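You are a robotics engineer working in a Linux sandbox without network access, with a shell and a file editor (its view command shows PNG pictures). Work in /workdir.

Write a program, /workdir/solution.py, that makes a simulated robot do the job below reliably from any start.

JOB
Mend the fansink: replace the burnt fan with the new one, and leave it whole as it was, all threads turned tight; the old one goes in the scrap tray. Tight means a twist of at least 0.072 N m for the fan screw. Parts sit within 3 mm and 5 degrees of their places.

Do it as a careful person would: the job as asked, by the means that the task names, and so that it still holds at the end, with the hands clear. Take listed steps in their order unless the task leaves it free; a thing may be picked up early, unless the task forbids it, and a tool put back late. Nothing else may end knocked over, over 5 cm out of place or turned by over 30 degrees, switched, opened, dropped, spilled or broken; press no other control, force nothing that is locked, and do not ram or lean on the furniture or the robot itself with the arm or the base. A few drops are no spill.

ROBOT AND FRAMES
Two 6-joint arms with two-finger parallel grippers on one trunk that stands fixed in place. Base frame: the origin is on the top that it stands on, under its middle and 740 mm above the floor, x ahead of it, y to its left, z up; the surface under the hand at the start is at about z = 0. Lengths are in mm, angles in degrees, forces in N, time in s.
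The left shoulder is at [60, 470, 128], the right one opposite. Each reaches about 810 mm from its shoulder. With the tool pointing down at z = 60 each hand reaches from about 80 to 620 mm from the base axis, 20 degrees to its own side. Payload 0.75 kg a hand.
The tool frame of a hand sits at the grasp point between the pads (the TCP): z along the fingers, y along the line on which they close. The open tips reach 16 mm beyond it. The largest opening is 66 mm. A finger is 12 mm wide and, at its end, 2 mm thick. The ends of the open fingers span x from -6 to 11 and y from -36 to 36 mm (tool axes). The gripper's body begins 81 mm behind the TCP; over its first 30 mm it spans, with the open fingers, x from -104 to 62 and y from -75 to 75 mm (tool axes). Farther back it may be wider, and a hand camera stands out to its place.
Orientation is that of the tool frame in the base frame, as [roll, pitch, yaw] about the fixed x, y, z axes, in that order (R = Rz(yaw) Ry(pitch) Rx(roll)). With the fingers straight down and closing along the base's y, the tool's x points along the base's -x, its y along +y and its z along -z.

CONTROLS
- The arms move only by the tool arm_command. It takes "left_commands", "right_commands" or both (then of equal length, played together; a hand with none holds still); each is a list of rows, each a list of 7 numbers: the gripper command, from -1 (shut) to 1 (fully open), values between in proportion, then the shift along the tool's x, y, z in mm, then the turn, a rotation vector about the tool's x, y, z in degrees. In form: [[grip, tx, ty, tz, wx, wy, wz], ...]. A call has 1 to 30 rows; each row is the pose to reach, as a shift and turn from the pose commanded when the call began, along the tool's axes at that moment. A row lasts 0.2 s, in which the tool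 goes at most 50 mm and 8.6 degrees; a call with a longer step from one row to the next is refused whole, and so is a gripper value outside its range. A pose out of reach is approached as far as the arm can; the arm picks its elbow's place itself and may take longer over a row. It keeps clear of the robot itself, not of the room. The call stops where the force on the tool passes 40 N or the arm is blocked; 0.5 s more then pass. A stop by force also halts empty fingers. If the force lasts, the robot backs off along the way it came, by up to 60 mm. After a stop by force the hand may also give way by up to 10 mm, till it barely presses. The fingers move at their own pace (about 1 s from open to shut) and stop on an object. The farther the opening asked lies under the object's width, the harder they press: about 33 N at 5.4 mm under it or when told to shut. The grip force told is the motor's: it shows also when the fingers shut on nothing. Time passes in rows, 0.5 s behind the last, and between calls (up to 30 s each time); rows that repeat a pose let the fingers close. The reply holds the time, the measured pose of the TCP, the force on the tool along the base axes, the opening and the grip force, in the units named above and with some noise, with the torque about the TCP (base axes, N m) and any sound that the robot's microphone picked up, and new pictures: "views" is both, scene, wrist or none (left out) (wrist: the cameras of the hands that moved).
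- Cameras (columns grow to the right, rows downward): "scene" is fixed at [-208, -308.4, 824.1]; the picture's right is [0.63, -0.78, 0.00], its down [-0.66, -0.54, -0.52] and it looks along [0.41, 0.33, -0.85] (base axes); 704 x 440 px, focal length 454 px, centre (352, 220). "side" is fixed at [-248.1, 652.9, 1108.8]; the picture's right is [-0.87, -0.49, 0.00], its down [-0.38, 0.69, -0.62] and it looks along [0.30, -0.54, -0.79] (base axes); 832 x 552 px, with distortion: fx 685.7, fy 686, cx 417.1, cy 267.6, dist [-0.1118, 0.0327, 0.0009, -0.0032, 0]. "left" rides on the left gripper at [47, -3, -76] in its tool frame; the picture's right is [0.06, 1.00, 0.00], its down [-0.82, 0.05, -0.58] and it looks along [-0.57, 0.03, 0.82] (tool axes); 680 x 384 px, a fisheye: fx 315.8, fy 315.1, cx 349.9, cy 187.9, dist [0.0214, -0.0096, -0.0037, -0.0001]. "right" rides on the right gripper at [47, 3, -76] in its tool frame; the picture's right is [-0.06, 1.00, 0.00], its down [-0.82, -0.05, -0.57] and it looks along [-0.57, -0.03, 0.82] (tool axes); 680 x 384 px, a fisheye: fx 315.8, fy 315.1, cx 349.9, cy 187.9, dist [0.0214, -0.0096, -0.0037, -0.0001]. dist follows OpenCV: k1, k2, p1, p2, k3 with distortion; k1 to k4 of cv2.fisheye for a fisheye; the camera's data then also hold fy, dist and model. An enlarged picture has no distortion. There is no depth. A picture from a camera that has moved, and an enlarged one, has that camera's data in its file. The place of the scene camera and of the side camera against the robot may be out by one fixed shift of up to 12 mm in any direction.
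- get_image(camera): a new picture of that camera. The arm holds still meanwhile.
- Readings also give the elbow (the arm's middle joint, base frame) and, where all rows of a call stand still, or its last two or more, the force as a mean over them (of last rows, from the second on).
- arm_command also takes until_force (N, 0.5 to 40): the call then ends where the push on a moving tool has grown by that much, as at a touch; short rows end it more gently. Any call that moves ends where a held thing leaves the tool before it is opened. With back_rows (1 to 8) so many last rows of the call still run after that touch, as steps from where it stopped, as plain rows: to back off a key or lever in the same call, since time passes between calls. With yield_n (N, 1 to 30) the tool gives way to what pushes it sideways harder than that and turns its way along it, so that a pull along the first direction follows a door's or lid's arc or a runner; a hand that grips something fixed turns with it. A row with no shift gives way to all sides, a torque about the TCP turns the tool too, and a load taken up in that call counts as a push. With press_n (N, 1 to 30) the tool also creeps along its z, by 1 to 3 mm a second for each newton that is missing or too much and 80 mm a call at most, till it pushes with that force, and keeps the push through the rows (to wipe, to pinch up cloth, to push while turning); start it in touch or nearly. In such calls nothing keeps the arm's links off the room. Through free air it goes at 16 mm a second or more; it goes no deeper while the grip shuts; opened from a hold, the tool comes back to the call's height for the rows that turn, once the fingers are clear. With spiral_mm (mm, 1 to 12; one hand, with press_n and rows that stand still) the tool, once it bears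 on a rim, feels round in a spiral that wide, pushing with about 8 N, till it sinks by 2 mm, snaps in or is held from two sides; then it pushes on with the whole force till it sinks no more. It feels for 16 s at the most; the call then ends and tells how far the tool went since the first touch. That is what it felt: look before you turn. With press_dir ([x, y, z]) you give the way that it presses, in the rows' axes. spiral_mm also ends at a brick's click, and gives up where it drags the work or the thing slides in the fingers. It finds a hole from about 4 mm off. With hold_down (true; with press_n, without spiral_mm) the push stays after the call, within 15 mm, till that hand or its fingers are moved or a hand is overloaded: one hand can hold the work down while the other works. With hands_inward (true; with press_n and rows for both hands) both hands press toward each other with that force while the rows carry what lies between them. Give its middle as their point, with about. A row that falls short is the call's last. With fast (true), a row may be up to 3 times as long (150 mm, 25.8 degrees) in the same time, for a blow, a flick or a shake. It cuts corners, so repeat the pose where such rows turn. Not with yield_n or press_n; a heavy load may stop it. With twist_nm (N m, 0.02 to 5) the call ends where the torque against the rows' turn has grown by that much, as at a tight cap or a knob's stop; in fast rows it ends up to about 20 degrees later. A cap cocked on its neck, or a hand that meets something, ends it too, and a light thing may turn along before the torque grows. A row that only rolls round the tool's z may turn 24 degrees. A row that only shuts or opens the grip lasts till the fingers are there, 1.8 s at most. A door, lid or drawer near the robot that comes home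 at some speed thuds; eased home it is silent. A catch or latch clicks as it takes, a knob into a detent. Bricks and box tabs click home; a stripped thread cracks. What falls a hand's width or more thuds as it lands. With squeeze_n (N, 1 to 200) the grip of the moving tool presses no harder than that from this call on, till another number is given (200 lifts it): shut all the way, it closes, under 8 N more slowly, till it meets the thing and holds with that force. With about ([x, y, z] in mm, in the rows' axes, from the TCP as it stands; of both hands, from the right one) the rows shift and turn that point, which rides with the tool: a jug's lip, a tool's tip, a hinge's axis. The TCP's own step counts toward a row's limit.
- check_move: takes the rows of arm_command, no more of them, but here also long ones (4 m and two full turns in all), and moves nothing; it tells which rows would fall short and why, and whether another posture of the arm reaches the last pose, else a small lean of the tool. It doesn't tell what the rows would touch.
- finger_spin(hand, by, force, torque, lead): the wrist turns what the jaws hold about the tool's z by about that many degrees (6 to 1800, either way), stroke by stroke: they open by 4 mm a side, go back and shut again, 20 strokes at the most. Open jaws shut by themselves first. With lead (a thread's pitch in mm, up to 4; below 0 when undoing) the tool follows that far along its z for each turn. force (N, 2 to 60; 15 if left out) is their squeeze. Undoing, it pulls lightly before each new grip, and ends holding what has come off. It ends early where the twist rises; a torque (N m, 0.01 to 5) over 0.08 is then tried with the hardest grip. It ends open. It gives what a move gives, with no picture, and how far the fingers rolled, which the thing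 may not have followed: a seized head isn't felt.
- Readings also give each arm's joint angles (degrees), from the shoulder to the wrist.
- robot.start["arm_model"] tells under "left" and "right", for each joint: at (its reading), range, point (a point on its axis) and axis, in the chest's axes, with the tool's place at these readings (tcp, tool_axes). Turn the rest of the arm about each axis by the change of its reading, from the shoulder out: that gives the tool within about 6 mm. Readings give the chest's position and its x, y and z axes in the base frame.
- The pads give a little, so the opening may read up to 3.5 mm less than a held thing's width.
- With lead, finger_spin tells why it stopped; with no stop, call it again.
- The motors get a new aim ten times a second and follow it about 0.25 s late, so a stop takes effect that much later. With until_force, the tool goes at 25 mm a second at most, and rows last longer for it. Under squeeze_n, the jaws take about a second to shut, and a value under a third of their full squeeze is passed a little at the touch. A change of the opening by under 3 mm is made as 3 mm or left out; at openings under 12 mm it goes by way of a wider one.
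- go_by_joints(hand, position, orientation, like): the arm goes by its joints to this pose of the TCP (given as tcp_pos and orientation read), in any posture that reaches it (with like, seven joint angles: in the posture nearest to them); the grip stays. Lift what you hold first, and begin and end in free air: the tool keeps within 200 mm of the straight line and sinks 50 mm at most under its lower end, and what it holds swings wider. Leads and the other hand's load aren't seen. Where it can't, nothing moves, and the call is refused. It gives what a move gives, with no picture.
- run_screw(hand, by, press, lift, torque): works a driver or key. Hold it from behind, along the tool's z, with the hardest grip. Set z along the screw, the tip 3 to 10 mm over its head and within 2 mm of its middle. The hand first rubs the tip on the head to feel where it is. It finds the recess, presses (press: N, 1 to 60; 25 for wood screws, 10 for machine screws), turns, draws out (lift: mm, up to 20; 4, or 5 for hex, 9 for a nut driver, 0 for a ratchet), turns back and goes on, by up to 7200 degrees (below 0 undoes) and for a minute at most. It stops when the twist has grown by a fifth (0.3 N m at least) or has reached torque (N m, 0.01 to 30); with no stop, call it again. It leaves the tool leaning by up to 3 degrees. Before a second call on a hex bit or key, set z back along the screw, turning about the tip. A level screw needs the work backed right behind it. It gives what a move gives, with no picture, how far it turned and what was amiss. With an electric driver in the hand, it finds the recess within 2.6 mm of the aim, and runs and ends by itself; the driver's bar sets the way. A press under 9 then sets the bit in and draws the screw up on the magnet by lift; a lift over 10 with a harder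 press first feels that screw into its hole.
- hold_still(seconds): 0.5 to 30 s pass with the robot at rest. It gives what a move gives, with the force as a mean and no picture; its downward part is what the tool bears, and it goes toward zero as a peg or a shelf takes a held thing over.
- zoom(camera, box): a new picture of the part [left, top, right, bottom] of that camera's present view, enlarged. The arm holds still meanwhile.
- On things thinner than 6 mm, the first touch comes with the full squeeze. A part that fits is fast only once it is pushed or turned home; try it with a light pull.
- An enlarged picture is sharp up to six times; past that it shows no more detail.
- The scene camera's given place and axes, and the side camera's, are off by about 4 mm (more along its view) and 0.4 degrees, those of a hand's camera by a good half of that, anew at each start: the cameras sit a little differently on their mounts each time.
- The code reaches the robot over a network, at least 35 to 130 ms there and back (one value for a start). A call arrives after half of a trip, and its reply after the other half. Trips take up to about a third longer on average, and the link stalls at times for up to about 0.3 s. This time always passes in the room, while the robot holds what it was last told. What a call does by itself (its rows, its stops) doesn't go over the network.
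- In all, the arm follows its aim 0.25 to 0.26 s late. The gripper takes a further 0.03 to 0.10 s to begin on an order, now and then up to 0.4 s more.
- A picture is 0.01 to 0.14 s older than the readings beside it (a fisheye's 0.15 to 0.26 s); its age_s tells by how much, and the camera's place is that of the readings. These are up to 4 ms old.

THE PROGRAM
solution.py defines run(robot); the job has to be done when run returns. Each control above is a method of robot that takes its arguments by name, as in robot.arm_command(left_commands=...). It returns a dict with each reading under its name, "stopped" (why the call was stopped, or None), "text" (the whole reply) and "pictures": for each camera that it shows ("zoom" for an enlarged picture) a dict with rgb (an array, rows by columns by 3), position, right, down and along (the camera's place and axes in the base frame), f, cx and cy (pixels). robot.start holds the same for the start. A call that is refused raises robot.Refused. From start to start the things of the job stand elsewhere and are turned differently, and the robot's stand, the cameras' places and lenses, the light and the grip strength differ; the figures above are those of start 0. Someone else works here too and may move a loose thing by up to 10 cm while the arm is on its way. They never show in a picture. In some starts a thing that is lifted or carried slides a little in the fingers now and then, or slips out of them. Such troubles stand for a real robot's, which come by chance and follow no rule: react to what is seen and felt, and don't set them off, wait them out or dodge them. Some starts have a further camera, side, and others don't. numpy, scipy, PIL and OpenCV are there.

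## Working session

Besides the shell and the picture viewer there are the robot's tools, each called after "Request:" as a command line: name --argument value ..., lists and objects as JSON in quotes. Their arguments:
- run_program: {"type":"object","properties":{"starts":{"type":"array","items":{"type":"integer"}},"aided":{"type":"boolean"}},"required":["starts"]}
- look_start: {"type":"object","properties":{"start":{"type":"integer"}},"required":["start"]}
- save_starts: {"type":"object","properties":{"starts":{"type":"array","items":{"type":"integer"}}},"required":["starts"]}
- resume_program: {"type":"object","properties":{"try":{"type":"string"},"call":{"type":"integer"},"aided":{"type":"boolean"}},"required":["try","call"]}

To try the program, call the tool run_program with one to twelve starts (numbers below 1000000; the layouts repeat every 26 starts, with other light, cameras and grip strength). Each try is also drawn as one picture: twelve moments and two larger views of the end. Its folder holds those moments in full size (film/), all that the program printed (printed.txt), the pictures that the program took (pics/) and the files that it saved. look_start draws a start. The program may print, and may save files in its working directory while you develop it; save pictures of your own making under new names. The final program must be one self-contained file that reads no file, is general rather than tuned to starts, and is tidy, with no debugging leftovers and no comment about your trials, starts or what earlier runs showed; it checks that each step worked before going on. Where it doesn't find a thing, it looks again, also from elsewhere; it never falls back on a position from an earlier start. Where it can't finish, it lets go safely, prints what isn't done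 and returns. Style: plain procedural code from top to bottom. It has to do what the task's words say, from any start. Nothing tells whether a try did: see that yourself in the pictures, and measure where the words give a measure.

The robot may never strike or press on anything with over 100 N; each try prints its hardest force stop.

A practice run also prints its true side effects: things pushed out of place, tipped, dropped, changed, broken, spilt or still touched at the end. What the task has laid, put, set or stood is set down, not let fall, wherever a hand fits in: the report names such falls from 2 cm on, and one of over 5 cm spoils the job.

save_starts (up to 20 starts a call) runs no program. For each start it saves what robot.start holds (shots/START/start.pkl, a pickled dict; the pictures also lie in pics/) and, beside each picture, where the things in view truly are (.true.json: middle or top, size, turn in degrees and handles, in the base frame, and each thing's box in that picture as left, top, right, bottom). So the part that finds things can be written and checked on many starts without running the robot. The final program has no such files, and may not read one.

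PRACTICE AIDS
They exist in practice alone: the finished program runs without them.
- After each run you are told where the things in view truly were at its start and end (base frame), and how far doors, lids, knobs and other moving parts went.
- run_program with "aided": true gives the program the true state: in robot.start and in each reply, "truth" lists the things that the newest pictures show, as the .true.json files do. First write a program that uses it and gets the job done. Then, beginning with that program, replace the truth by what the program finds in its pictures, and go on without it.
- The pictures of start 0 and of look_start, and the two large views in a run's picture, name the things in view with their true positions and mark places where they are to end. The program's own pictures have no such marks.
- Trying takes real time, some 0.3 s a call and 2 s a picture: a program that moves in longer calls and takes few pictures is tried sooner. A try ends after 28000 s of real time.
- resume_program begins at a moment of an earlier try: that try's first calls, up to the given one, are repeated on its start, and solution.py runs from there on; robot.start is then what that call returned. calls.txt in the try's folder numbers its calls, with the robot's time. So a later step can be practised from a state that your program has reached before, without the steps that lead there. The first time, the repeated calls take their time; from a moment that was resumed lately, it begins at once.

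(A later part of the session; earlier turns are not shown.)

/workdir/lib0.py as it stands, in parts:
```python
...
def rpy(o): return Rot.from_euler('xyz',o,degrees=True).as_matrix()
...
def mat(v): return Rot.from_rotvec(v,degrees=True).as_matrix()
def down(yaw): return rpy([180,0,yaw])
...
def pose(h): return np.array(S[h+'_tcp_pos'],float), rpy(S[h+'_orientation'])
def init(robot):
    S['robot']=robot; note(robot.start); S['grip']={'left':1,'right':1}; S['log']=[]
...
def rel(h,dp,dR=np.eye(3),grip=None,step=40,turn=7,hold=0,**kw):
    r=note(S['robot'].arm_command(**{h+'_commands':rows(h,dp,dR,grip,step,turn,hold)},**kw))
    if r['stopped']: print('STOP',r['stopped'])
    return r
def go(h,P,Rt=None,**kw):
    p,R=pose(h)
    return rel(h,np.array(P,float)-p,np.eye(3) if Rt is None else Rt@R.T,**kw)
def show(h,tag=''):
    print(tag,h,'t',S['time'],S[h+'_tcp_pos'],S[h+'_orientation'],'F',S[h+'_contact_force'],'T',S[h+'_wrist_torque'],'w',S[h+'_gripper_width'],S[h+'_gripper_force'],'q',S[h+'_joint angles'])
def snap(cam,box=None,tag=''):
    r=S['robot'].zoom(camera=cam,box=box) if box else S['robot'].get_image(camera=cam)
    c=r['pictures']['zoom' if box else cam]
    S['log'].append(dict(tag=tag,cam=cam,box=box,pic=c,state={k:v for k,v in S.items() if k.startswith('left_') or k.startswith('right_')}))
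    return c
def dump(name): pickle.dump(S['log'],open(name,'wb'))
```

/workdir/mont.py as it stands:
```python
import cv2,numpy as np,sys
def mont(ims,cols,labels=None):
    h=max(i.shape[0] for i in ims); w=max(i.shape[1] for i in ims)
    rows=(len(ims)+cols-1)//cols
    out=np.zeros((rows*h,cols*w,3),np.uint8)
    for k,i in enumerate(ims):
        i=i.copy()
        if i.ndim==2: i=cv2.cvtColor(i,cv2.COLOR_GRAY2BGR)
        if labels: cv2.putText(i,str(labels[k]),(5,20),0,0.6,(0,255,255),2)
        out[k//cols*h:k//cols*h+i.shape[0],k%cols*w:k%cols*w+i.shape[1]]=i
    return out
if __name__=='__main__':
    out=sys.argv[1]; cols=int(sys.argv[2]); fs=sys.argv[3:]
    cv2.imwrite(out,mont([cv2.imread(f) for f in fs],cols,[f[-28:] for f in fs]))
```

Request:
run_program --starts '[8]' --aided true

```text
start 8: the program ran to its end; ended at 38 s after 50 calls; force stops 0; side effects: none; picture: runs/006_start8/film.png
truly, at the start (base frame, mm): server heat sink middle [110.0, 0.0, 39.0], turned -90.0 degrees; new fan middle [91.0, -159.0, 13.0], turned -95.0 degrees; finger guard middle [110.0, 0.0, 66.0], turned -90.0 degrees; fan screw middle [134.0, -25.0, 54.0], turned -90.0 degrees; burnt fan middle [110.0, 0.0, 51.0], turned -90.0 degrees; scrap tray top [48.0, 204.0, 4.0], turned -112.0 degrees; cold plate leaflet middle [342.0, -212.0, 133.0], turned 91.0 degrees; fansink leaflet middle [347.0, 253.0, 133.0], turned -75.0 degrees; copper base plate middle [580.0, -160.0, 9.0], turned 90.0 degrees; manifold block middle [580.0, -305.0, 8.0], turned 90.0 degrees; scrap tray middle [48.0, 204.0, 18.0], turned -112.0 degrees; short cross screwdriver middle [-10.0, -233.0, 69.0], turned -90.0 degrees; hex driver middle [602.0, 340.0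, 69.0], turned 90.0 degrees; fibre gasket middle [685.0, -160.0, 18.0], turned 90.0 degrees; hose fitting middle [615.0, 176.0, 23.0], turned 90.0 degrees; hose fitting middle [615.0, 224.0, 23.0], turned 90.0 degrees
truly, at the end (base frame, mm): server heat sink middle [110.0, 0.0, 39.0], turned -90.0 degrees; new fan middle [91.0, -159.0, 13.0], turned -95.0 degrees; finger guard middle [110.0, 0.0, 66.0], turned -90.0 degrees; fan screw middle [86.0, 24.0, 54.0], turned -90.0 degrees; fan screw middle [134.0, -25.0, 54.0], turned -90.0 degrees; burnt fan middle [110.0, 0.0, 51.0], turned -90.0 degrees; scrap tray top [48.0, 204.0, 4.0], turned -112.0 degrees; scrap tray middle [48.0, 204.0, 18.0], turned -112.0 degrees; short cross screwdriver middle [-10.0, -233.0, 69.0], turned -90.0 degrees; fansink leaflet middle [347.0, 253.0, 133.0], turned -75.0 degrees; cold plate leaflet middle [342.0, -212.0, 133.0], turned 91.0 degrees
0.1, 179.9] F [0.2, -4.0, -0.4] T [0.14, -0.12, 0.03] w 66.0 0.0 q [84.3, 25.7, 0.0, 76.6, 0.0, 77.3, 84.3]
[0, -1, 0] right t 23.2 [107.8, 6.2, 108.8] [179.6, 0.1, 179.9] F [0.1, 4.7, 2.9] T [-0.06, -0.08, 0.05] w 66.0 0.0 q [84.3, 25.7, 0.0, 76.6, 0.0, 77.3, 84.3]
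[0, -1, 0] right t 24.0 [107.7, 5.4, 108.0] [179.7, 0.0, 179.9] F [1.8, 10.0, 3.4] T [-0.29, -0.04, 0.04] w 66.0 0.0 q [84.3, 25.7, 0.0, 76.7, 0.0, 77.3, 84.3]
[0, -1, 0] right t 24.7 [107.6, 5.3, 107.9] [179.7, 0.0, 179.9] F [1.6, 9.6, 2.5] T [-0.31, -0.01, 0.03] w 66.0 0.0 q [84.3, 25.7, 0.0, 76.8, 0.0, 77.3, 84.3]
[0, -1, 0] right t 25.5 [107.5, 4.0, 105.9] [-180.0, 0.0, 179.9] F [0.9, 13.5, 2.0] T [-0.34, -0.03, 0.03] w 66.0 0.1 q [84.3, 25.7, 0.0, 77.2, 0.0, 77.1, 84.3]
[0, -1, 0] right t 26.2 [107.3, 2.5, 103.7] [-179.7, 0.0, 179.9] F [1.7, 14.6, 1.1] T [-0.32, -0.01, -0.02] w 66.0 0.0 q [84.3, 25.7, 0.0, 77.6, 0.0, 76.9, 84.3]
[0, 0, 1] right t 27.0 [107.3, 2.0, 103.2] [-179.7, 0.0, 179.9] F [2.1, 14.4, 0.3] T [-0.14, -0.05, 0.01] w 66.0 0.1 q [84.3, 25.7, 0.0, 77.8, 0.0, 76.9, 84.3]
[0, 0, 1] right t 27.7 [107.2, 1.9, 103.1] [-179.7, 0.0, 179.9] F [1.4, 12.6, -1.9] T [0.27, -0.1, 0.04] w 66.0 0.1 q [84.3, 25.7, 0.0, 77.8, 0.0, 76.9, 84.3]
[0, 0, 1] right t 28.5 [107.0, 1.0, 103.2] [-179.5, -0.1, 179.9] F [0.0, 4.1, -4.2] T [0.29, -0.09, -0.02] w 66.0 0.0 q [84.3, 25.6, 0.0, 77.8, 0.1, 77.1, 84.3]
[0, 0, 1] right t 29.2 [107.0, 1.0, 103.4] [-179.5, -0.1, 179.9] F [1.7, 10.0, -3.2] T [0.21, -0.04, 0.03] w 66.0 0.1 q [84.3, 25.6, 0.0, 77.8, 0.1, 77.1, 84.3]
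[0, 0, 1] right t 30.0 [106.9, 0.7, 103.8] [-179.4, -0.1, 179.9] F [0.9, 6.5, -4.0] T [0.31, -0.06, 0.04] w 66.0 0.1 q [84.3, 25.6, 0.0, 77.8, 0.1, 77.3, 84.3]
[0, 0, 1] right t 30.8 [106.8, -0.4, 104.1] [-179.1, -0.1, 179.9] F [0.4, 0.6, -6.0] T [0.28, -0.12, 0.03] w 66.0 0.0 q [84.3, 25.6, 0.0, 77.8, 0.1, 77.6, 84.3]
[0, 0, 1] right t 31.5 [106.8, -0.9, 104.6] [-179.0, -0.1, 179.9] F [-0.3, -1.3, -6.5] T [0.34, -0.08, 0.04] w 66.0 0.1 q [84.3, 25.6, 0.0, 77.7, 0.1, 77.8, 84.3]
[0, 0, 1] right t 32.3 [106.7, -0.8, 104.9] [-179.0, -0.1, 179.9] F [0.3, 4.4, -5.9] T [0.31, -0.07, 0.01] w 66.0 0.1 q [84.3, 25.5, 0.0, 77.7, 0.1, 77.8, 84.3]
 right t 34.2 [106.7, -0.6, 105.8] [-179.1, -0.1, 179.9] F [0.0, 4.8, -4.8] T [0.18, -0.04, 0.02] w 0.0 17.7 q [84.3, 25.5, 0.0, 77.6, 0.1, 77.9, 84.3]
 right t 37.5 [108.3, -0.7, 127.9] [179.8, -0.1, -90.0] F [-0.3, 1.0, -6.4] T [0.24, -0.13, -0.01] w 65.5 0.1 q [84.1, 24.0, 0.0, 75.7, 0.2, 80.5, -6.0]
```

```bash
cd /workdir; ls runs/006_start8; cut -c1-200 runs/006_start8/printed.txt | head -48; python3 mont.py w/m1.png 3 $(ls runs/006_start8/pics/*.png | tail -n +5)
```

```text
calls.txt
e1.pkl
film
film.png
pics
printed.txt
solution.py
 left t 1.0 [306.8, 174.8, 340.3] [179.5, -0.2, 179.8] F [-7.0, 8.3, -9.6] T [-0.2, -0.07, -0.03] w 66.0 0.1 q [50.2, 11.0, 0.0, 53.5, -0.1, 116.0, 49.8]
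 right t 2.5 [333.6, -121.6, 332.4] [-179.4, -0.4, 179.6] F [-10.2, -13.6, -13.2] T [0.29, -0.09, 0.08] w 66.0 0.1 q [51.9, 29.8, 0.0, 24.8, -0.1, 126.1, 52.2]
 left t 4.2 [123.1, 246.4, 299.8] [179.5, 0.1, 179.8] F [1.8, -5.9, 5.9] T [0.29, 0.17, -0.09] w 66.0 0.1 q [74.4, -22.1, 0.0, 98.4, -0.2, 104.2, 74.1]
 right t 6.0 [119.6, -198.9, 337.8] [-179.9, 0.4, -179.8] F [1.9, 8.6, 8.1] T [-0.18, 0.13, 0.05] w 66.0 0.1 q [77.8, -11.9, 0.0, 81.7, -0.3, 110.3, 77.5]
time: 6.0
left_tcp_pos: [123.0, 247.0, 299.0]
left_orientation: [179.5, 0.1, 179.8]
left_contact_force: [2.0, -5.8, 5.5]
left_wrist_torque: [0.24, 0.16, -0.05]
left_gripper_width: 66.0
left_gripper_force: 0.2
left_joint angles: [74.5, -22.2, 0.0, 98.6, -0.2, 104.1, 74.2]
left_elbow: [43.9, 526.0, 428.0]
right_tcp_pos: [119.6, -198.9, 337.8]
right_orientation: [-179.9, 0.4, -179.8]
right_contact_force: [1.9, 8.6, 8.1]
right_wrist_torque: [-0.18, 0.13, 0.05]
right_gripper_width: 66.0
right_gripper_force: 0.1
right_joint angles: [77.8, -11.9, 0.0, 81.7, -0.3, 110.3, 77.5]
right_elbow: [58.9, -474.0, 434.0]
right joints allow a turn about the tool's z of: [90.0, -250.0]
chest position: [-0.2, 0.0, 128.1]
chest axes: [[1.0, 0.0, 0.0], [0.0, 1.0, 0.0], [0.0, 0.0, 1.0]]
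 right t 7.9 [110.7, -5.9, 152.2] [-179.5, 0.2, 180.0] F [-1.1, -13.4, -2.6] T [-0.34, -0.08, 0.02] w 66.0 0.0 q [83.9, 22.5, 0.0, 73.3, -0.2, 84.7, 83.8]
 right t 8.8 [111.0, 1.0, 149.6] [-179.8, 0.1, 179.9] F [-0.7, -11.9, -2.2] T [-0.29, -0.1, 0.02] w 66.0 0.2 q [83.9, 23.8, 0.0, 71.7, -0.1, 84.6, 83.9]
 right t 9.6 [110.8, 4.9, 114.9] [179.1, 0.2, 179.9] F [0.8, 2.6, 5.6] T [-0.25, -0.08, 0.03] w 66.0 0.1 q [83.9, 24.9, 0.0, 76.7, 0.0, 77.4, 84.0]
[1, 0, 0] right t 10.5 [110.7, 4.3, 113.0] [179.1, 0.1, 179.9] F [0.8, 3.3, 4.4] T [-0.35, -0.06, 0.03] w 66.0 0.1 q [83.9, 24.9, 0.0, 77.0, 0.0, 77.1, 84.0]
[1, 0, 0] right t 11.3 [110.7, 4.2, 112.8] [179.1, 0.1, 179.9] F [0.0, 3.8, 4.6] T [-0.31, -0.09, 0.02] w 66.0 0.1 q [83.9, 25.0, 0.0, 77.0, 0.0, 77.1, 84.0]
[1, 0, 0] right t 12.0 [110.6, 4.5, 112.4] [179.1, 0.1, 179.9] F [0.8, 4.2, 5.0] T [-0.29, -0.05, 0.02] w 66.0 0.0 q [83.9, 25.0, 0.0, 77.1, 0.0, 77.1, 83.9]
[1, 0, 0] right t 12.8 [111.8, 4.4, 112.4] [179.1, 0.1, 179.9] F [-0.5, -4.6, 2.2] T [0.01, -0.14, 0.0] w 66.0 0.0 q [83.8, 25.0, 0.0, 77.1, 0.0, 77.0, 83.8]
[-1, 0, 0] right t 13.5 [111.9, 4.4, 112.3] [179.1, 0.1, 179.9] F [0.2, 1.3, 4.3] T [-0.18, -0.09, 0.03] w 66.0 0.0 q [83.8, 25.0, 0.0, 77.1, 0.0, 77.0, 83.8]
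[-1, 0, 0] right t 14.3 [111.8, 4.3, 112.1] [179.2, 0.1, 179.9] F [0.5, 0.9, 4.1] T [-0.19, -0.06, 0.05] w 66.0 0.0 q [83.8, 25.0, 0.0, 77.1, 0.0, 77.0, 83.8]
[-1, 0, 0] right t 15.0 [111.8, 4.0, 111.7] [179.2, 0.1, 179.9] F [0.6, 5.8, 4.1] T [-0.15, -0.09, 0.02] w 66.0 0.2 q [83.8, 25.0, 0.0, 77.2, 0.0, 77.0, 83.8]
[-1, 0, 0] right t 15.8 [110.6, 4.1, 111.5] [179.2, 0.1, 179.9] F [0.7, -0.6, 2.6] T [-0.08, -0.07, 0.03] w 66.0 0.1 q [83.9, 25.0, 0.0, 77.2, 0.0, 77.0, 84.0]
[-1, 0, 0] right t 16.5 [109.4, 4.0, 111.6] [179.3, 0.1, 179.9] F [-0.1, -0.2, 2.8] T [-0.09, -0.07, 0.05] w 66.0 0.1 q [84.0, 25.0, 0.0, 77.2, 0.0, 77.0, 84.1]
[-1, 0, 0] right t 17.2 [108.7, 4.4, 111.2] [179.3, 0.1, 179.9] F [-0.3, 0.7, 2.3] T [-0.11, -0.08, 0.07] w 66.0 0.1 q [84.1, 25.0, 0.0, 77.2, 0.0, 77.0, 84.2]
[0, 1, 0] right t 18.0 [108.6, 4.3, 111.1] [179.3, 0.1, 179.9] F [0.0, -0.1, 2.3] T [-0.14, -0.07, 0.02] w 66.0 0.1 q [84.1, 25.1, 0.0, 77.2, 0.0, 77.0, 84.2]
[0, 1, 0] right t 18.8 [107.9, 4.3, 111.0] [179.3, 0.1, 179.9] F [0.7, -6.6, 0.7] T [-0.06, -0.07, 0.02] w 66.0 0.0 q [84.2, 25.1, 0.0, 77.2, 0.0, 77.0, 84.2]
[0, 1, 0] right t 19.5 [107.7, 4.0, 109.6] [179.5, 0.1, 179.9] F [-0.8, -14.3, -2.5] T [0.27, -0.09, 0.01] w 66.0 0.1 q [84.3, 25.2, 0.0, 77.2, 0.0, 77.0, 84.3]
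[0, 1, 0] right t 20.2 [107.7, 4.8, 109.5] [179.5, 0.1, 179.9] F [-1.8, -15.6, -2.8] T [0.26, -0.1, 0.02] w 66.0 0.0 q [84.3, 25.4, 0.0, 77.0, 0.0, 77.1, 84.3]
[0, 1, 0] right t 21.0 [107.8, 6.1, 108.7] [179.5, 0.1, 179.9] F [-1.6, -15.0, -2.8] T [0.29, -0.1, 0.02] w 66.0 0.0 q [84.3, 25.7, 0.0, 76.6, 0.0, 77.2, 84.3]
[0, -1, 0] right t 21.7 [107.8, 6.1, 108.7] [179.6, 0.1, 179.9] F [-1.3, -12.1, -2.3] T [0.31, -0.1, 0.02] w 66.0 0.0 q [84.3, 25.7, 0.0, 76.6, 0.0, 77.3, 84.3]
[0, -1, 0] right t 22.5 [107.8, 6.2, 108.8] [179.5, 0.1, 179.9] F [0.2, -4.0, -0.4] T [0.14, -0.12, 0.03] w 66.0 0.0 q [84.3, 25.7, 0.0, 76.6, 0.0, 77.3, 84.3]
[0, -1, 0] right t 23.2 [107.8, 6.2, 108.8] [179.6, 0.1, 179.9] F [0.1, 4.7, 2.9] T [-0.06, -0.08, 0.05] w 66.0 0.0 q [84.3, 25.7, 0.0, 76.6, 0.0, 77.3, 84.3]
[0, -1, 0] right t 24.0 [107.7, 5.4, 108.0] [179.7, 0.0, 179.9] F [1.8, 10.0, 3.4] T [-0.29, -0.04, 0.04] w 66.0 0.0 q [84.3, 25.7, 0.0, 76.7, 0.0, 77.3, 84.3]
[0, -1, 0] right t 24.7 [107.6, 5.3, 107.9] [179.7, 0.0, 179.9] F [1.6, 9.6, 2.5] T [-0.31, -0.01, 0.03] w 66.0 0.0 q [84.3, 25.7, 0.0, 76.8, 0.0, 77.3, 84.3]
[0, -1, 0] right t 25.5 [107.5, 4.0, 105.9] [-180.0, 0.0, 179.9] F [0.9, 13.5, 2.0] T [-0.34, -0.03, 0.03] w 66.0 0.1 q [84.3, 25.7, 0.0, 77.2, 0.0, 77.1, 84.3]
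```

View /workdir/w/m1.png

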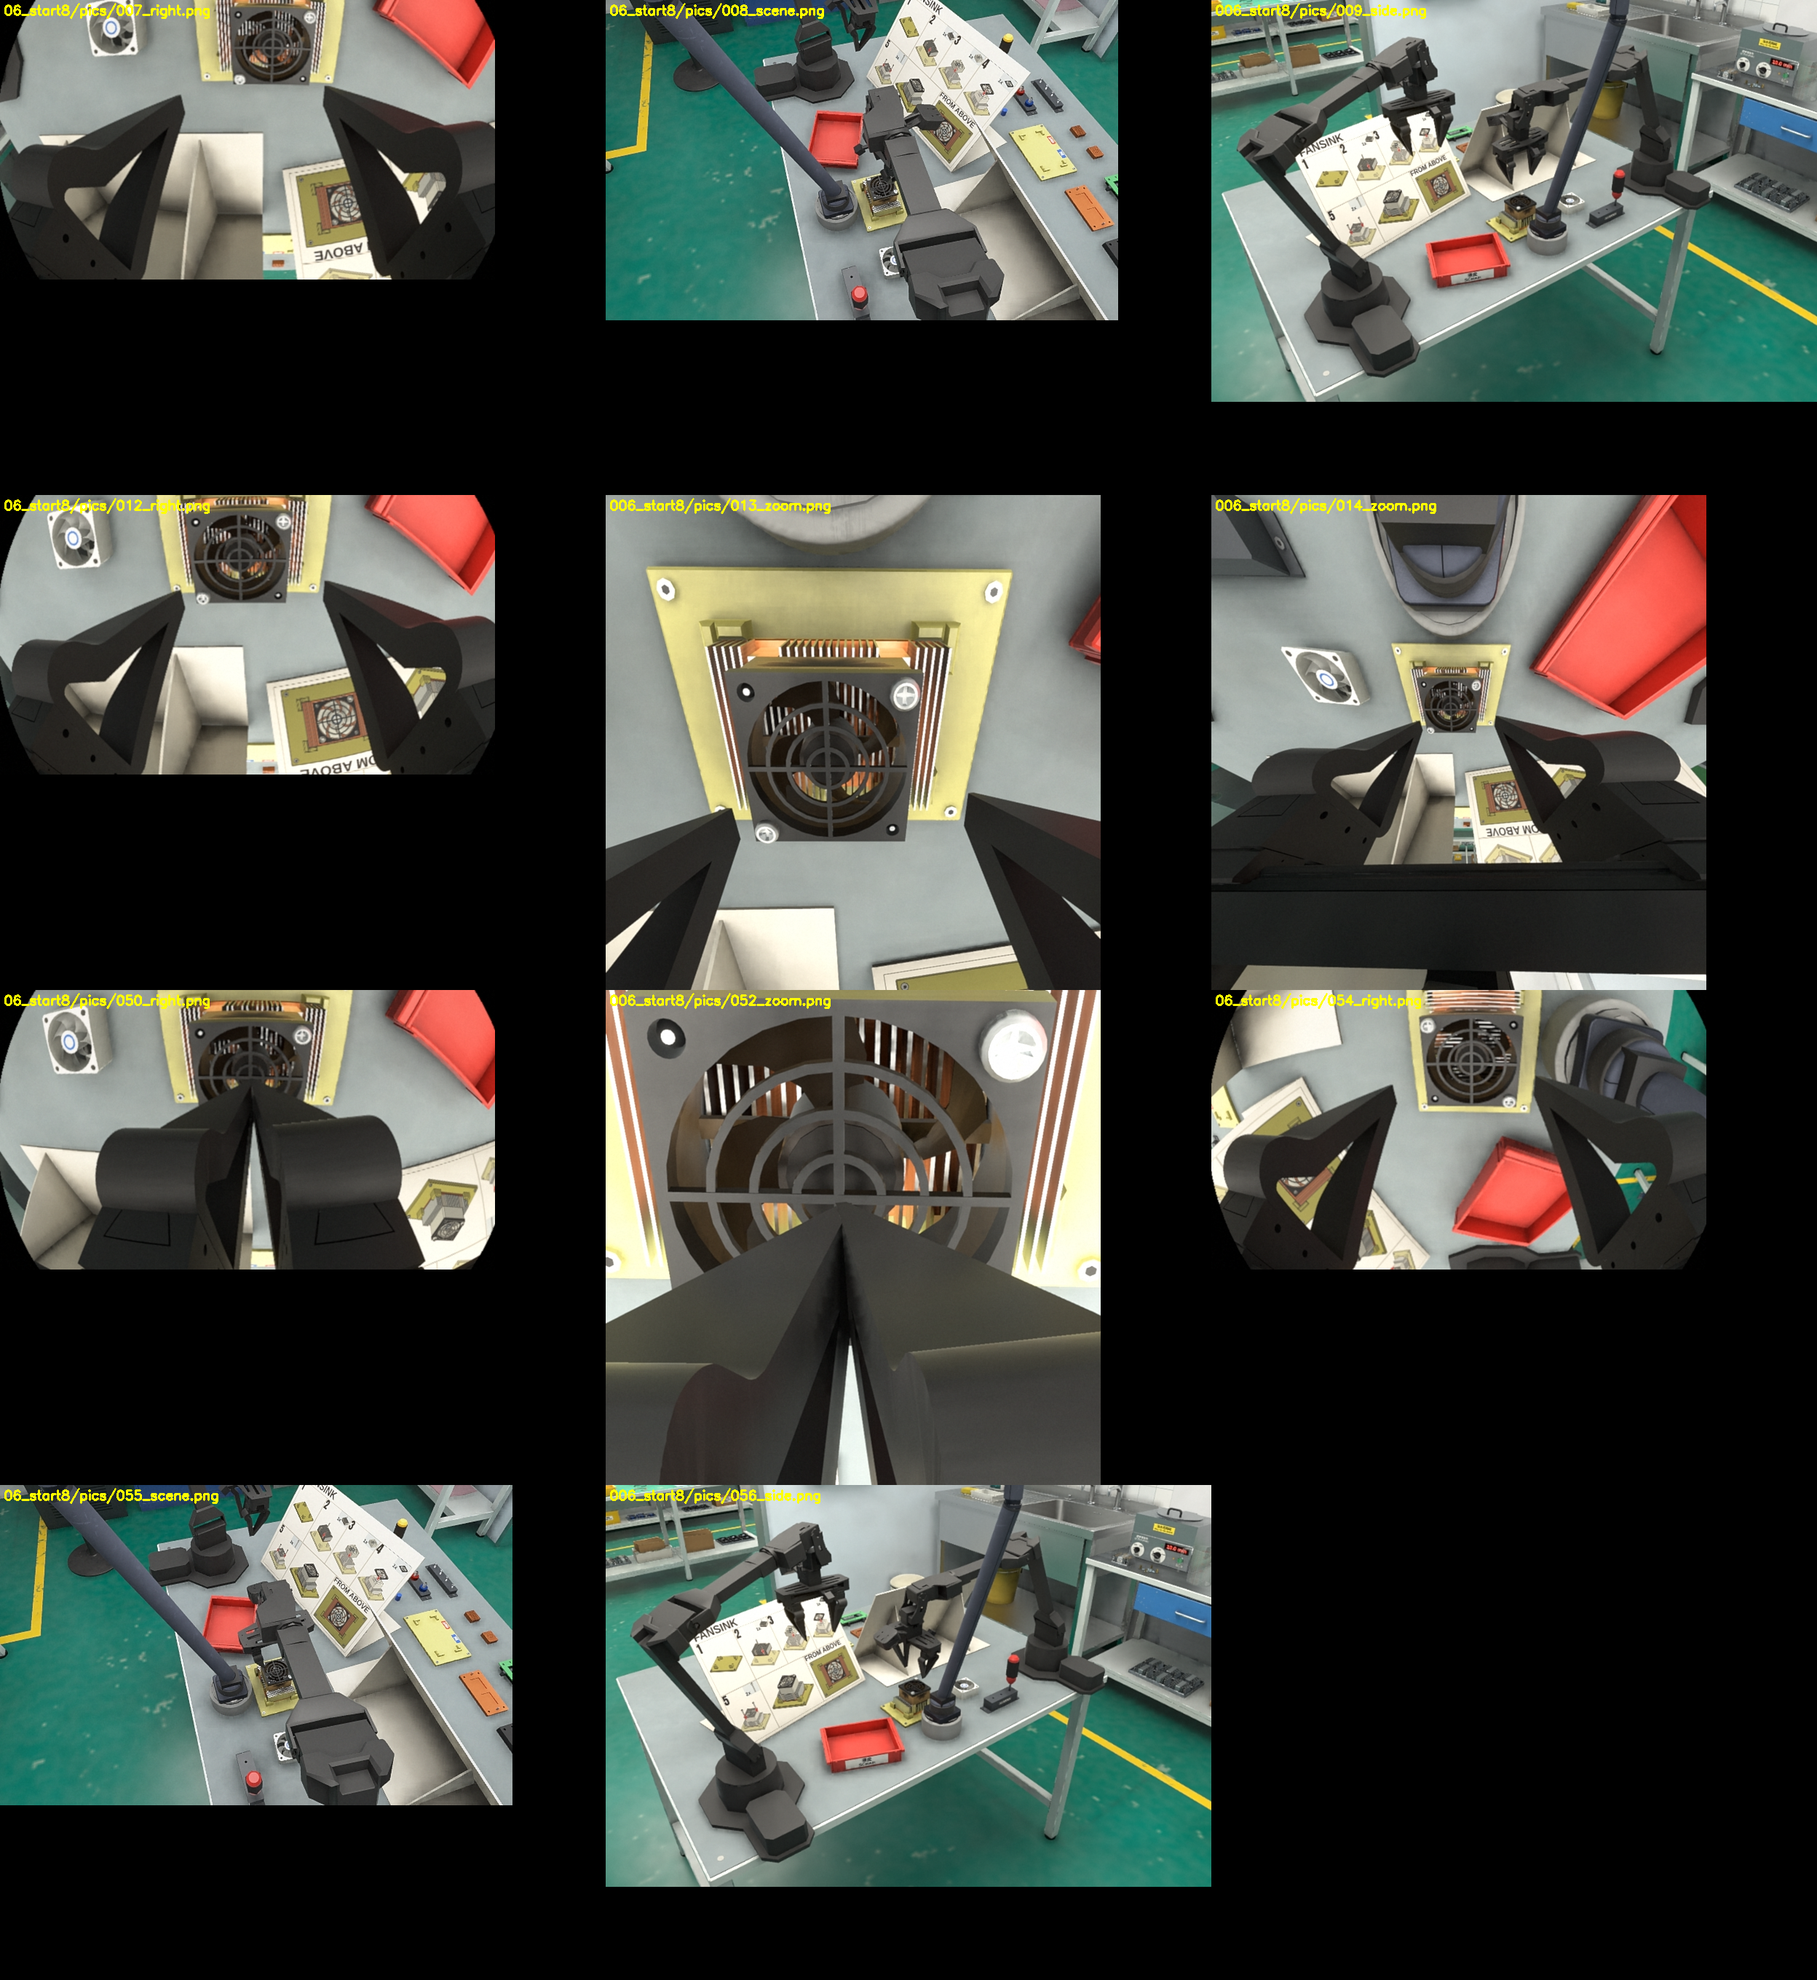

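```bash
cd /workdir; cat > crop.py <<'E'
import cv2,sys,numpy as np
def crop(im,x0,y0,x1,y1,s,grid=50):
    c=cv2.resize(im[y0:y1,x0:x1],None,fx=s,fy=s,interpolation=cv2.INTER_CUBIC)
    if grid:
        for x in range((x0//grid+1)*grid,x1,grid):
            X=int((x-x0+.5)*s); cv2.line(c,(X,0),(X,12),(255,0,255),1); cv2.putText(c,str(x),(X+2,22),0,.4,(255,0,255),1)
        for y in range((y0//grid+1)*grid,y1,grid):
            Y=int((y-y0+.5)*s); cv2.line(c,(0,Y),(12,Y),(255,0,255),1); cv2.putText(c,str(y),(14,Y+4),0,.4,(255,0,255),1)
    return c
if __name__=='__main__':
    a=sys.argv; cv2.imwrite('w/c.png',crop(cv2.imread(a[1]),*map(int,a[2:6]),float(a[6])))
E
python3 crop.py runs/006_start8/pics/013_zoom.png 40 80 580 500 2.5; cat runs/006_start8/pics/01[234]*.json; cat runs/006_start8/pics/052*.json
```

```text
{"position": [63.1, 7.3, 191.3], "right": [0.0608, 0.998, 0.0169], "down": [0.8148, -0.0594, 0.5766], "along": [0.5766, -0.0213, -0.8168], "f": 315.8, "cx": 349.9, "cy": 187.9, "fy": 315.1, "dist": [0.0214, -0.0096, -0.0037, -0.0001], "model": "fisheye", "age_s": 0.253}{"position": [63.1, 7.3, 191.2], "right": [0.0608, 0.998, 0.0172], "down": [0.8148, -0.0595, 0.5766], "along": [0.5766, -0.021, -0.8168], "f": 496.4, "cx": 339.6, "cy": 524.6, "age_s": 0.237}{"position": [63.1, 7.3, 191.1], "right": [0.0608, 0.998, 0.0173], "down": [0.8148, -0.0596, 0.5766], "along": [0.5766, -0.0209, -0.8168], "f": 158.5, "cx": 339.9, "cy": 339.9, "age_s": 0.23}{"position": [59.4, 4.2, 182.8], "right": [0.0603, 0.998, -0.016], "down": [0.8176, -0.0402, 0.5744], "along": [0.5726, -0.0477, -0.8185], "f": 1000.0, "cx": 339.4, "cy": 503.8, "age_s": 0.25}
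```

View /workdir/w/c.png

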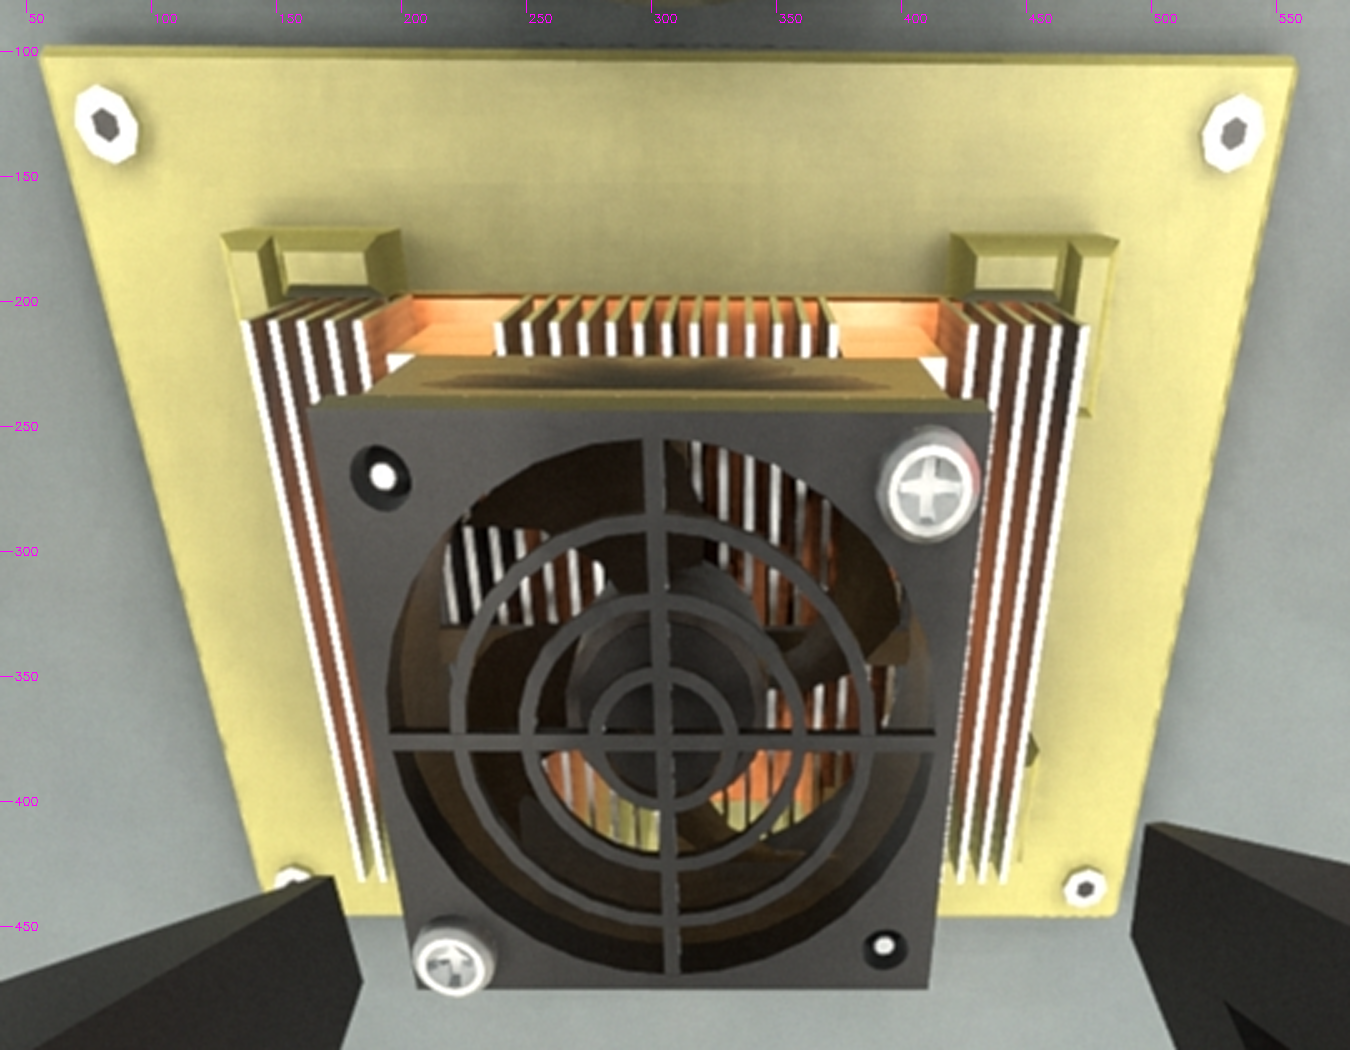

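```bash
cd /workdir; cat > ba0.py <<'E'
import json,numpy as np
from scipy.optimize import least_squares
from lib0 import *
def cam(f):
    c=json.load(open(f)); return np.array(c['position']),np.array([c['right'],c['down'],c['along']]).T,c['f'],c['cx'],c['cy']
cs=[cam('runs/006_start8/pics/013_zoom.json'),cam('runs/004_start8/pics/001_zoom.json'),cam('runs/004_start8/pics/004_zoom.json')]
def o(X,Y): return ((X+.5)/2.5+40,(Y+.5)/2.5+80)
obs=[[('b',-1,-1,o(106,125)),('b',-1,1,o(1234,134)),('b',1,1,o(1086,889)),('g',-1,-1,o(309,404)),('g',-1,1,o(990,410)),('g',1,1,o(928,989)),('g',1,-1,o(418,989)),('p',-1,-1,o(383,476)),('p',1,1,o(884,945)),('h',-1,-1,o(380,478)),('h',1,1,o(885,950)),('s',-1,1,o(929,490)),('s',1,-1,o(453,966)),('c',-1,-1,o(42,57)),('c',-1,1,o(1297,67)),('c',1,1,o(1116,914)),('f',-1,-1,o(245,322)),('f',-1,1,o(1088,326)),('f',1,1,o(1006,882))],
[('b',-1,1,(197,121)),('b',1,1,(447,59)),('b',1,-1,(566,356)),('b',-1,-1,(298,429)),('g',-1,1,(274,98)),('g',1,1,(436,58)),('g',1,-1,(493,194)),('g',-1,-1,(326,237)),('p',1,1,(427,74)),('p',-1,-1,(335,227)),('s',-1,1,(293,101)),('s',1,-1,(474,184)),('c',-1,1,(176,116)),('c',1,1,(457,46)),('c',1,-1,(590,371))],
[('b',1,1,(142,318)),('b',-1,1,(328,466)),('g',1,1,(267,143)),('g',-1,1,(384,231)),('g',-1,-1,(539,164)),('p',1,1,(291,147)),('p',-1,-1,(515,165)),('s',-1,1,(387,209)),('s',1,-1,(416,91)),('c',1,1,(114,322)),('c',-1,1,(324,491))]]
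def P(k,sx,sy,g):
    d={'b':(g[0],g[1],g[2]),'g':(30,30,70),'p':(g[3],g[3],g[4]),'h':(g[3],g[3],70),'s':(g[3],g[3],g[5]),'c':(g[6],g[7],g[8]),'f':(g[9],g[10],38)}[k]
    return np.array([110+sx*d[0],sy*d[1],d[2]])
def res(x):
    r=[];g=x[18:]
    for i,(p,R,f,cx,cy) in enumerate(cs):
        R2=mat(x[6*i+3:6*i+6])@R;p2=p+x[6*i:6*i+3]
        for k,sx,sy,uv in obs[i]:
            q=R2.T@(P(k,sx,sy,g)-p2); r+=[cx+f*q[0]/q[2]-uv[0],cy+f*q[1]/q[2]-uv[1]]
        if i: r+=list(x[6*i:6*i+3]/6)
    return r
s=least_squares(res,np.r_[np.zeros(18),45,65,10,24.5,69,74,50,70,8,33,45])
print(s.x[:18].reshape(3,6));print(s.x[18:]);print(np.std(s.fun))
E
python3 ba0.py
```

```text
[[-2.39  0.35  2.45 -0.7  -3.04  3.75]
 [-6.18 -5.87 -4.05  0.08  0.52 -0.31]
 [-8.09 -0.56  9.08  0.39  0.64  0.08]]
[49.41 65.72  9.1  24.64 69.12 72.53 55.68 72.15  6.51 33.1  44.91]
0.893781163358754
```

```bash
cd /workdir; cat > vis0.py <<'E'
import numpy as np, cv2
from scipy.spatial.transform import Rotation as Rot
GREY,YELLOW,RED,BLUE=0,1,2,3
MIX=np.array([[1/3,1/3,1/3],[.5,.5,-1],[1,-.5,-.5],[-.7,-.3,1]],np.float32)
def frame(R=np.eye(3),p=(0,0,0)):
    T=np.eye(4);T[:3,:3]=R;T[:3,3]=p;return T
def turn(v): return Rot.from_rotvec(v,degrees=True).as_matrix()
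def rotvec(R): return Rot.from_matrix(R[:3,:3]).as_rotvec(degrees=True)
def apply(T,X): return np.asarray(X,float)@T[:3,:3].T+T[:3,3]
inv=np.linalg.inv
def prep(c):
    U,_,V=np.linalg.svd(np.array([c['right'],c['down'],c['along']]).T)
    return dict(rgb=c['rgb'],ch=cv2.GaussianBlur(c['rgb'].astype(np.float32)@MIX.T,(0,0),0.8),f=c['f'],c=np.array([c['cx']-.5,c['cy']-.5]),T=frame(U@V,c['position']))
def pix(v,Q): return v['c']+v['f']*Q[...,:2]/np.maximum(Q[...,2:],1e-3)
# edge rows: X(3) tangent(3) channel sign ; the left of the tangent (seen from +z) is the inside; sign +1: inside higher
def line(a,b,ch,sign,step=2.0,trim=1.0):
    a=np.array(a,float);b=np.array(b,float);L=np.linalg.norm(b-a);t=(b-a)/L
    s=np.linspace(trim,L-trim,max(2,int(round((L-2*trim)/step))+1))
    return np.c_[a+s[:,None]*t,np.tile([*t,ch,sign],(len(s),1))]
def circle(x,y,z,r,ch,sign,n=12):
    a=(np.arange(n)+.5)*2*np.pi/n
    return np.c_[x+r*np.cos(a),y+r*np.sin(a),np.full(n,z),-np.sin(a),np.cos(a),np.zeros(n),np.full(n,ch),np.full(n,sign)]
def outline(hx,hy,z0,z1,eye,ch,sign,step=2.0,trim=2.0):
    out=[]
    C=[(hx,-hy),(hx,hy),(-hx,hy),(-hx,-hy)]
    for k,facing in enumerate((eye[0]>hx,eye[1]>hy,eye[0]<-hx,eye[1]<-hy)):
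        z=z0 if facing else z1
        out.append(line((*C[k],z),(*C[(k+1)%4],z),ch,sign,step,trim))
    return np.vstack(out)
def behind(X,eye,lo,hi):
    d=X-eye; d=np.where(np.abs(d)<1e-9,1e-9,d)
    a=(np.array(lo)-eye)/d;b=(np.array(hi)-eye)/d
    t0=np.minimum(a,b).max(1);t1=np.maximum(a,b).min(1)
    return (t0<t1)&(t0<1-0.3/np.linalg.norm(d,axis=1))
def search(v,T,E,reach):
    Q=apply(T,E[:,:3]);u=pix(v,Q);t=pix(v,Q+.05*E[:,3:6]@T[:3,:3].T)-u
    t/=np.linalg.norm(t,axis=1)[:,None]+1e-12
    n=np.c_[-t[:,1],t[:,0]]
    s=np.arange(-reach-1.5,reach+1.51,.5)
    prof=0
    for k in(-1,0,1):
        P=(u[:,None]+s[None,:,None]*n[:,None]+k*t[:,None]).astype(np.float32)
        prof=prof+cv2.remap(v['ch'],P[...,0],P[...,1],cv2.INTER_LINEAR,borderMode=cv2.BORDER_REPLICATE)[np.arange(len(E)),:,E[:,6].astype(int)]/3
    g=prof[:,:-4]-prof[:,4:]
    g=np.where(E[:,7:8]==0,np.abs(g),g*E[:,7:8]);s=s[2:-2]
    peak=(g[:,1:-1]>=g[:,:-2])&(g[:,1:-1]>g[:,2:])
    k=np.argmax(peak*np.sqrt(np.maximum(g[:,1:-1],0))*np.exp(-.5*(s[1:-1]/(.8*reach))**2),1)+1
    i=np.arange(len(E));a,b,c=g[i,k-1],g[i,k],g[i,k+1]
    off=s[k]+.25*(a-c)/np.minimum(a-2*b+c,-1e-6)
    H,W=v['rgb'].shape[:2]
    inside=(Q[:,2]>5)&(u[:,0]>3)&(u[:,0]<W-4)&(u[:,1]>3)&(u[:,1]<H-4)
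    return u+off[:,None]*n,n,np.where(peak[i,k-1]&inside,b,0),inside
def fit(v,T,model,reaches=(14,8,4,2.5,2),mask=None,weak=5):
    T=T.copy()
    for reach in reaches:
        E=model(inv(T)[:3,3])
        if mask is not None:
            u=np.clip(np.round(pix(v,apply(T,E[:,:3]))).astype(int),0,[mask.shape[1]-1,mask.shape[0]-1]);E=E[mask[u[:,1],u[:,0]]==0]
        U,n,g,inside=search(v,T,E,reach)
        w0=np.clip(g/(3*weak),0,1)*(g>weak)
        for it in range(5):
            Q=apply(T,E[:,:3]);r=((U-pix(v,Q))*n).sum(1)
            G=np.c_[n*v['f']/Q[:,2:],-(n*Q[:,:2]).sum(1)*v['f']/Q[:,2]**2]@T[:3,:3]
            J=np.c_[G,np.cross(E[:,:3],G)]
            w=w0/(1+(r/(reach*(.5 if it<2 else .25)))**2)**2
            d=np.linalg.solve(J.T@(J*w[:,None])+np.diag([.01]*3+[100]*3),J.T@(w*r))
            T=T@frame(turn(np.degrees(d[3:])),d[:3])
    good=(w0>0)&(np.abs(r)<1)
    return T,dict(share=good.sum()/max(1,inside.sum()),n=int(good.sum()),rms=float(np.sqrt(np.mean(r[good]**2))),E=E,U=U,nrm=n,good=good,r=r,w=w)
def draw(v,T,info,s=2):
    im=cv2.resize(v['rgb'][...,::-1],None,fx=s,fy=s,interpolation=cv2.INTER_CUBIC)
    for u,g in zip(pix(v,apply(T,info['E'][:,:3])),info['good']):
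        cv2.circle(im,tuple(np.round(((u+.5)*s-.5)*16).astype(int).tolist()),16,(0,200,0) if g else (0,0,255),-1,cv2.LINE_AA,4)
    return im
def rectify(v,T,z,x0,x1,y0,y1,s):
    X,Y=np.meshgrid(np.arange(x0,x1,1/s),np.arange(y0,y1,1/s),indexing='ij')
    u=pix(v,apply(T,np.dstack([X,Y,np.full_like(X,z)]))).astype(np.float32)
    return cv2.remap(v['rgb'],u[...,0],u[...,1],cv2.INTER_CUBIC)
G0=dict(hx=55.8,hy=72.1,pz=7.0,bx=49.4,by=65.7,bz=9.1,br=3.3,hr=1.5)
def jig(eye,g=G0):
    E=[outline(g['hx'],g['hy'],0,g['pz'],eye,YELLOW,1,3)]
    for sx in(-1,1):
        for sy in(-1,1):
            E+=[circle(sx*g['bx'],sy*g['by'],g['bz'],g['hr'],GREY,-1,8)]
    E=np.vstack(E)
    return E[~behind(E[:,:3],eye,(-39,-51,0),(39,51,39))&~behind(E[:,:3],eye,(-32,-32,0),(32,32,75))]
E
cat > t1.py <<'E'
from vis0 import *
import pickle
np.set_printoptions(precision=2,suppress=True,linewidth=160)
L=pickle.load(open('runs/006_start8/e1.pkl','rb'))
v=prep(L[4]['pic'])
Tc=frame(turn([-.7,-3.04,3.75])@v['T'][:3,:3],v['T'][:3,3]+[-2.39,.35,2.45])
T=inv(Tc)@frame(p=[110,0,0])
T,i=fit(v,T,jig);print(i['share'],i['rms']);C=frame(p=[110,0,0])@inv(T);print(C[:3,3]-v['T'][:3,3],rotvec(C@inv(v['T'])))
import crop
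r=rectify(v,T,70,-35,35,-35,35,12)[...,::-1]
r=np.clip(255*(r/255.)**.6,0,255).astype(np.uint8)
for k in range(-30,31,5):
    cv2.line(r,((k+35)*12,0),((k+35)*12,20),(0,0,255),1);cv2.line(r,(0,(k+35)*12),(20,(k+35)*12),(0,0,255),1)
cv2.imwrite('w/c.png',np.hstack([cv2.resize(draw(v,T,i),(840,840),interpolation=cv2.INTER_AREA),r]))
E
python3 t1.py
```

```text
0.8385093167701864 0.20654735842613756
[-2.72  2.66  1.5 ] [-1.32 -3.35  3.83]
```

View /workdir/w/c.png

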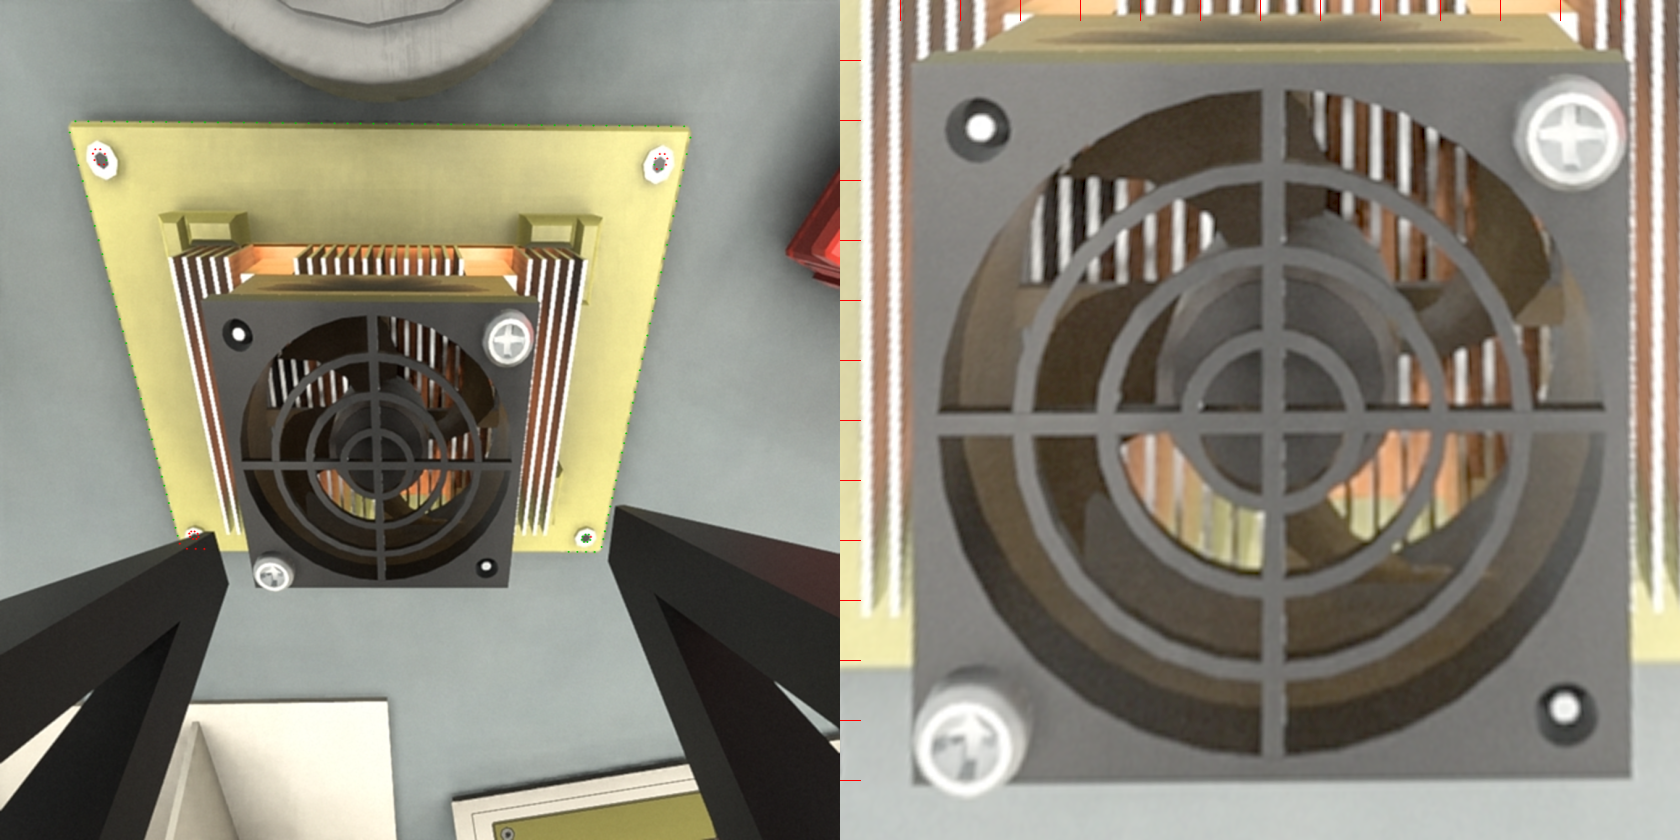

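```bash
cd /workdir; cat > e2.py <<'E'
import time
def settle(h,P,Rt,n=2):
    for k in range(n): go(h,P,Rt,hold=1)
def run(robot):
    init(robot);t0=time.time()
    B=[170,0,530,200]
    for h in('left','right'):
        p,R=pose(h); go(h,[p[0],p[1],335])
    go('left',[120,250,300],down(180))
    go('right',[120,-200,340],down(180))
    print('wall',time.time()-t0)
    snap('right',[60,0,640,200],'survey');snap('left',[60,0,640,200],'survey')
    print('wall',time.time()-t0)
    h='right'
    go(h,[110,0,150],down(180))
    for yaw in (120,150,180,225,270,315,360,405):
        go(h,[110,0,115],down(yaw),hold=2); show(h,yaw); snap(h,B,'yaw')
    go(h,[110,0,115],down(270))
    for P,o in (([110,-50,110],[150,0,180]),([60,0,130],[180,25,180]),([140,0,125],[180,-20,180])):
        go(h,P,rpy(o),hold=2); show(h); snap(h,[170,0,530,260],'tilt')
    go(h,[110,0,115],down(180),hold=2)
    print('wall',time.time()-t0)
    for d in ([0,0,0],[8,0,0],[-8,0,0],[-8,0,0],[8,0,0],[0,10,0],[0,-10,0],[0,-10,0],[0,10,0],[0,0,12],[0,0,-12],[0,0,-8],[0,0,8]):
        rel(h,d,hold=3); show(h,d); snap(h,B,'hys')
    go(h,[100,-159,120],down(180),hold=2); snap(h,B,'fan')
    go(h,[91,-159,55],down(180),hold=2); snap(h,B,'fan')
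    go(h,[91,-159,55],down(240),hold=2); snap(h,B,'fan')
    go(h,[91,-159,170],down(180))
    go(h,[-10,-190,170],down(180),hold=2); snap(h,B,'stand');show(h)
    go(h,[-10,-180,165],down(90),hold=2); snap(h,B,'stand');show(h)
    go(h,[100,-260,170],down(180))
    go(h,[100,-260,80],down(180),hold=2)
    for g in (1,0.3,-0.3,-1):
        rel(h,[0,0,0],grip=g,hold=3); show(h,g); snap(h,B,'finger')
    go(h,[100,-260,250],down(180),grip=1)
    h='left'
    go(h,[110,0,150],down(180))
    for yaw in (180,90,0):
        go(h,[110,0,115],down(yaw),hold=2); show(h,yaw); snap(h,B,'yaw')
    go(h,[110,0,115],down(90))
    go(h,[48,204,150],down(180),hold=2); snap(h,B,'tray')
    print('wall',time.time()-t0)
    dump('e2.pkl')
E
cat lib0.py e2.py > solution.py
```

```text
(no output)
```

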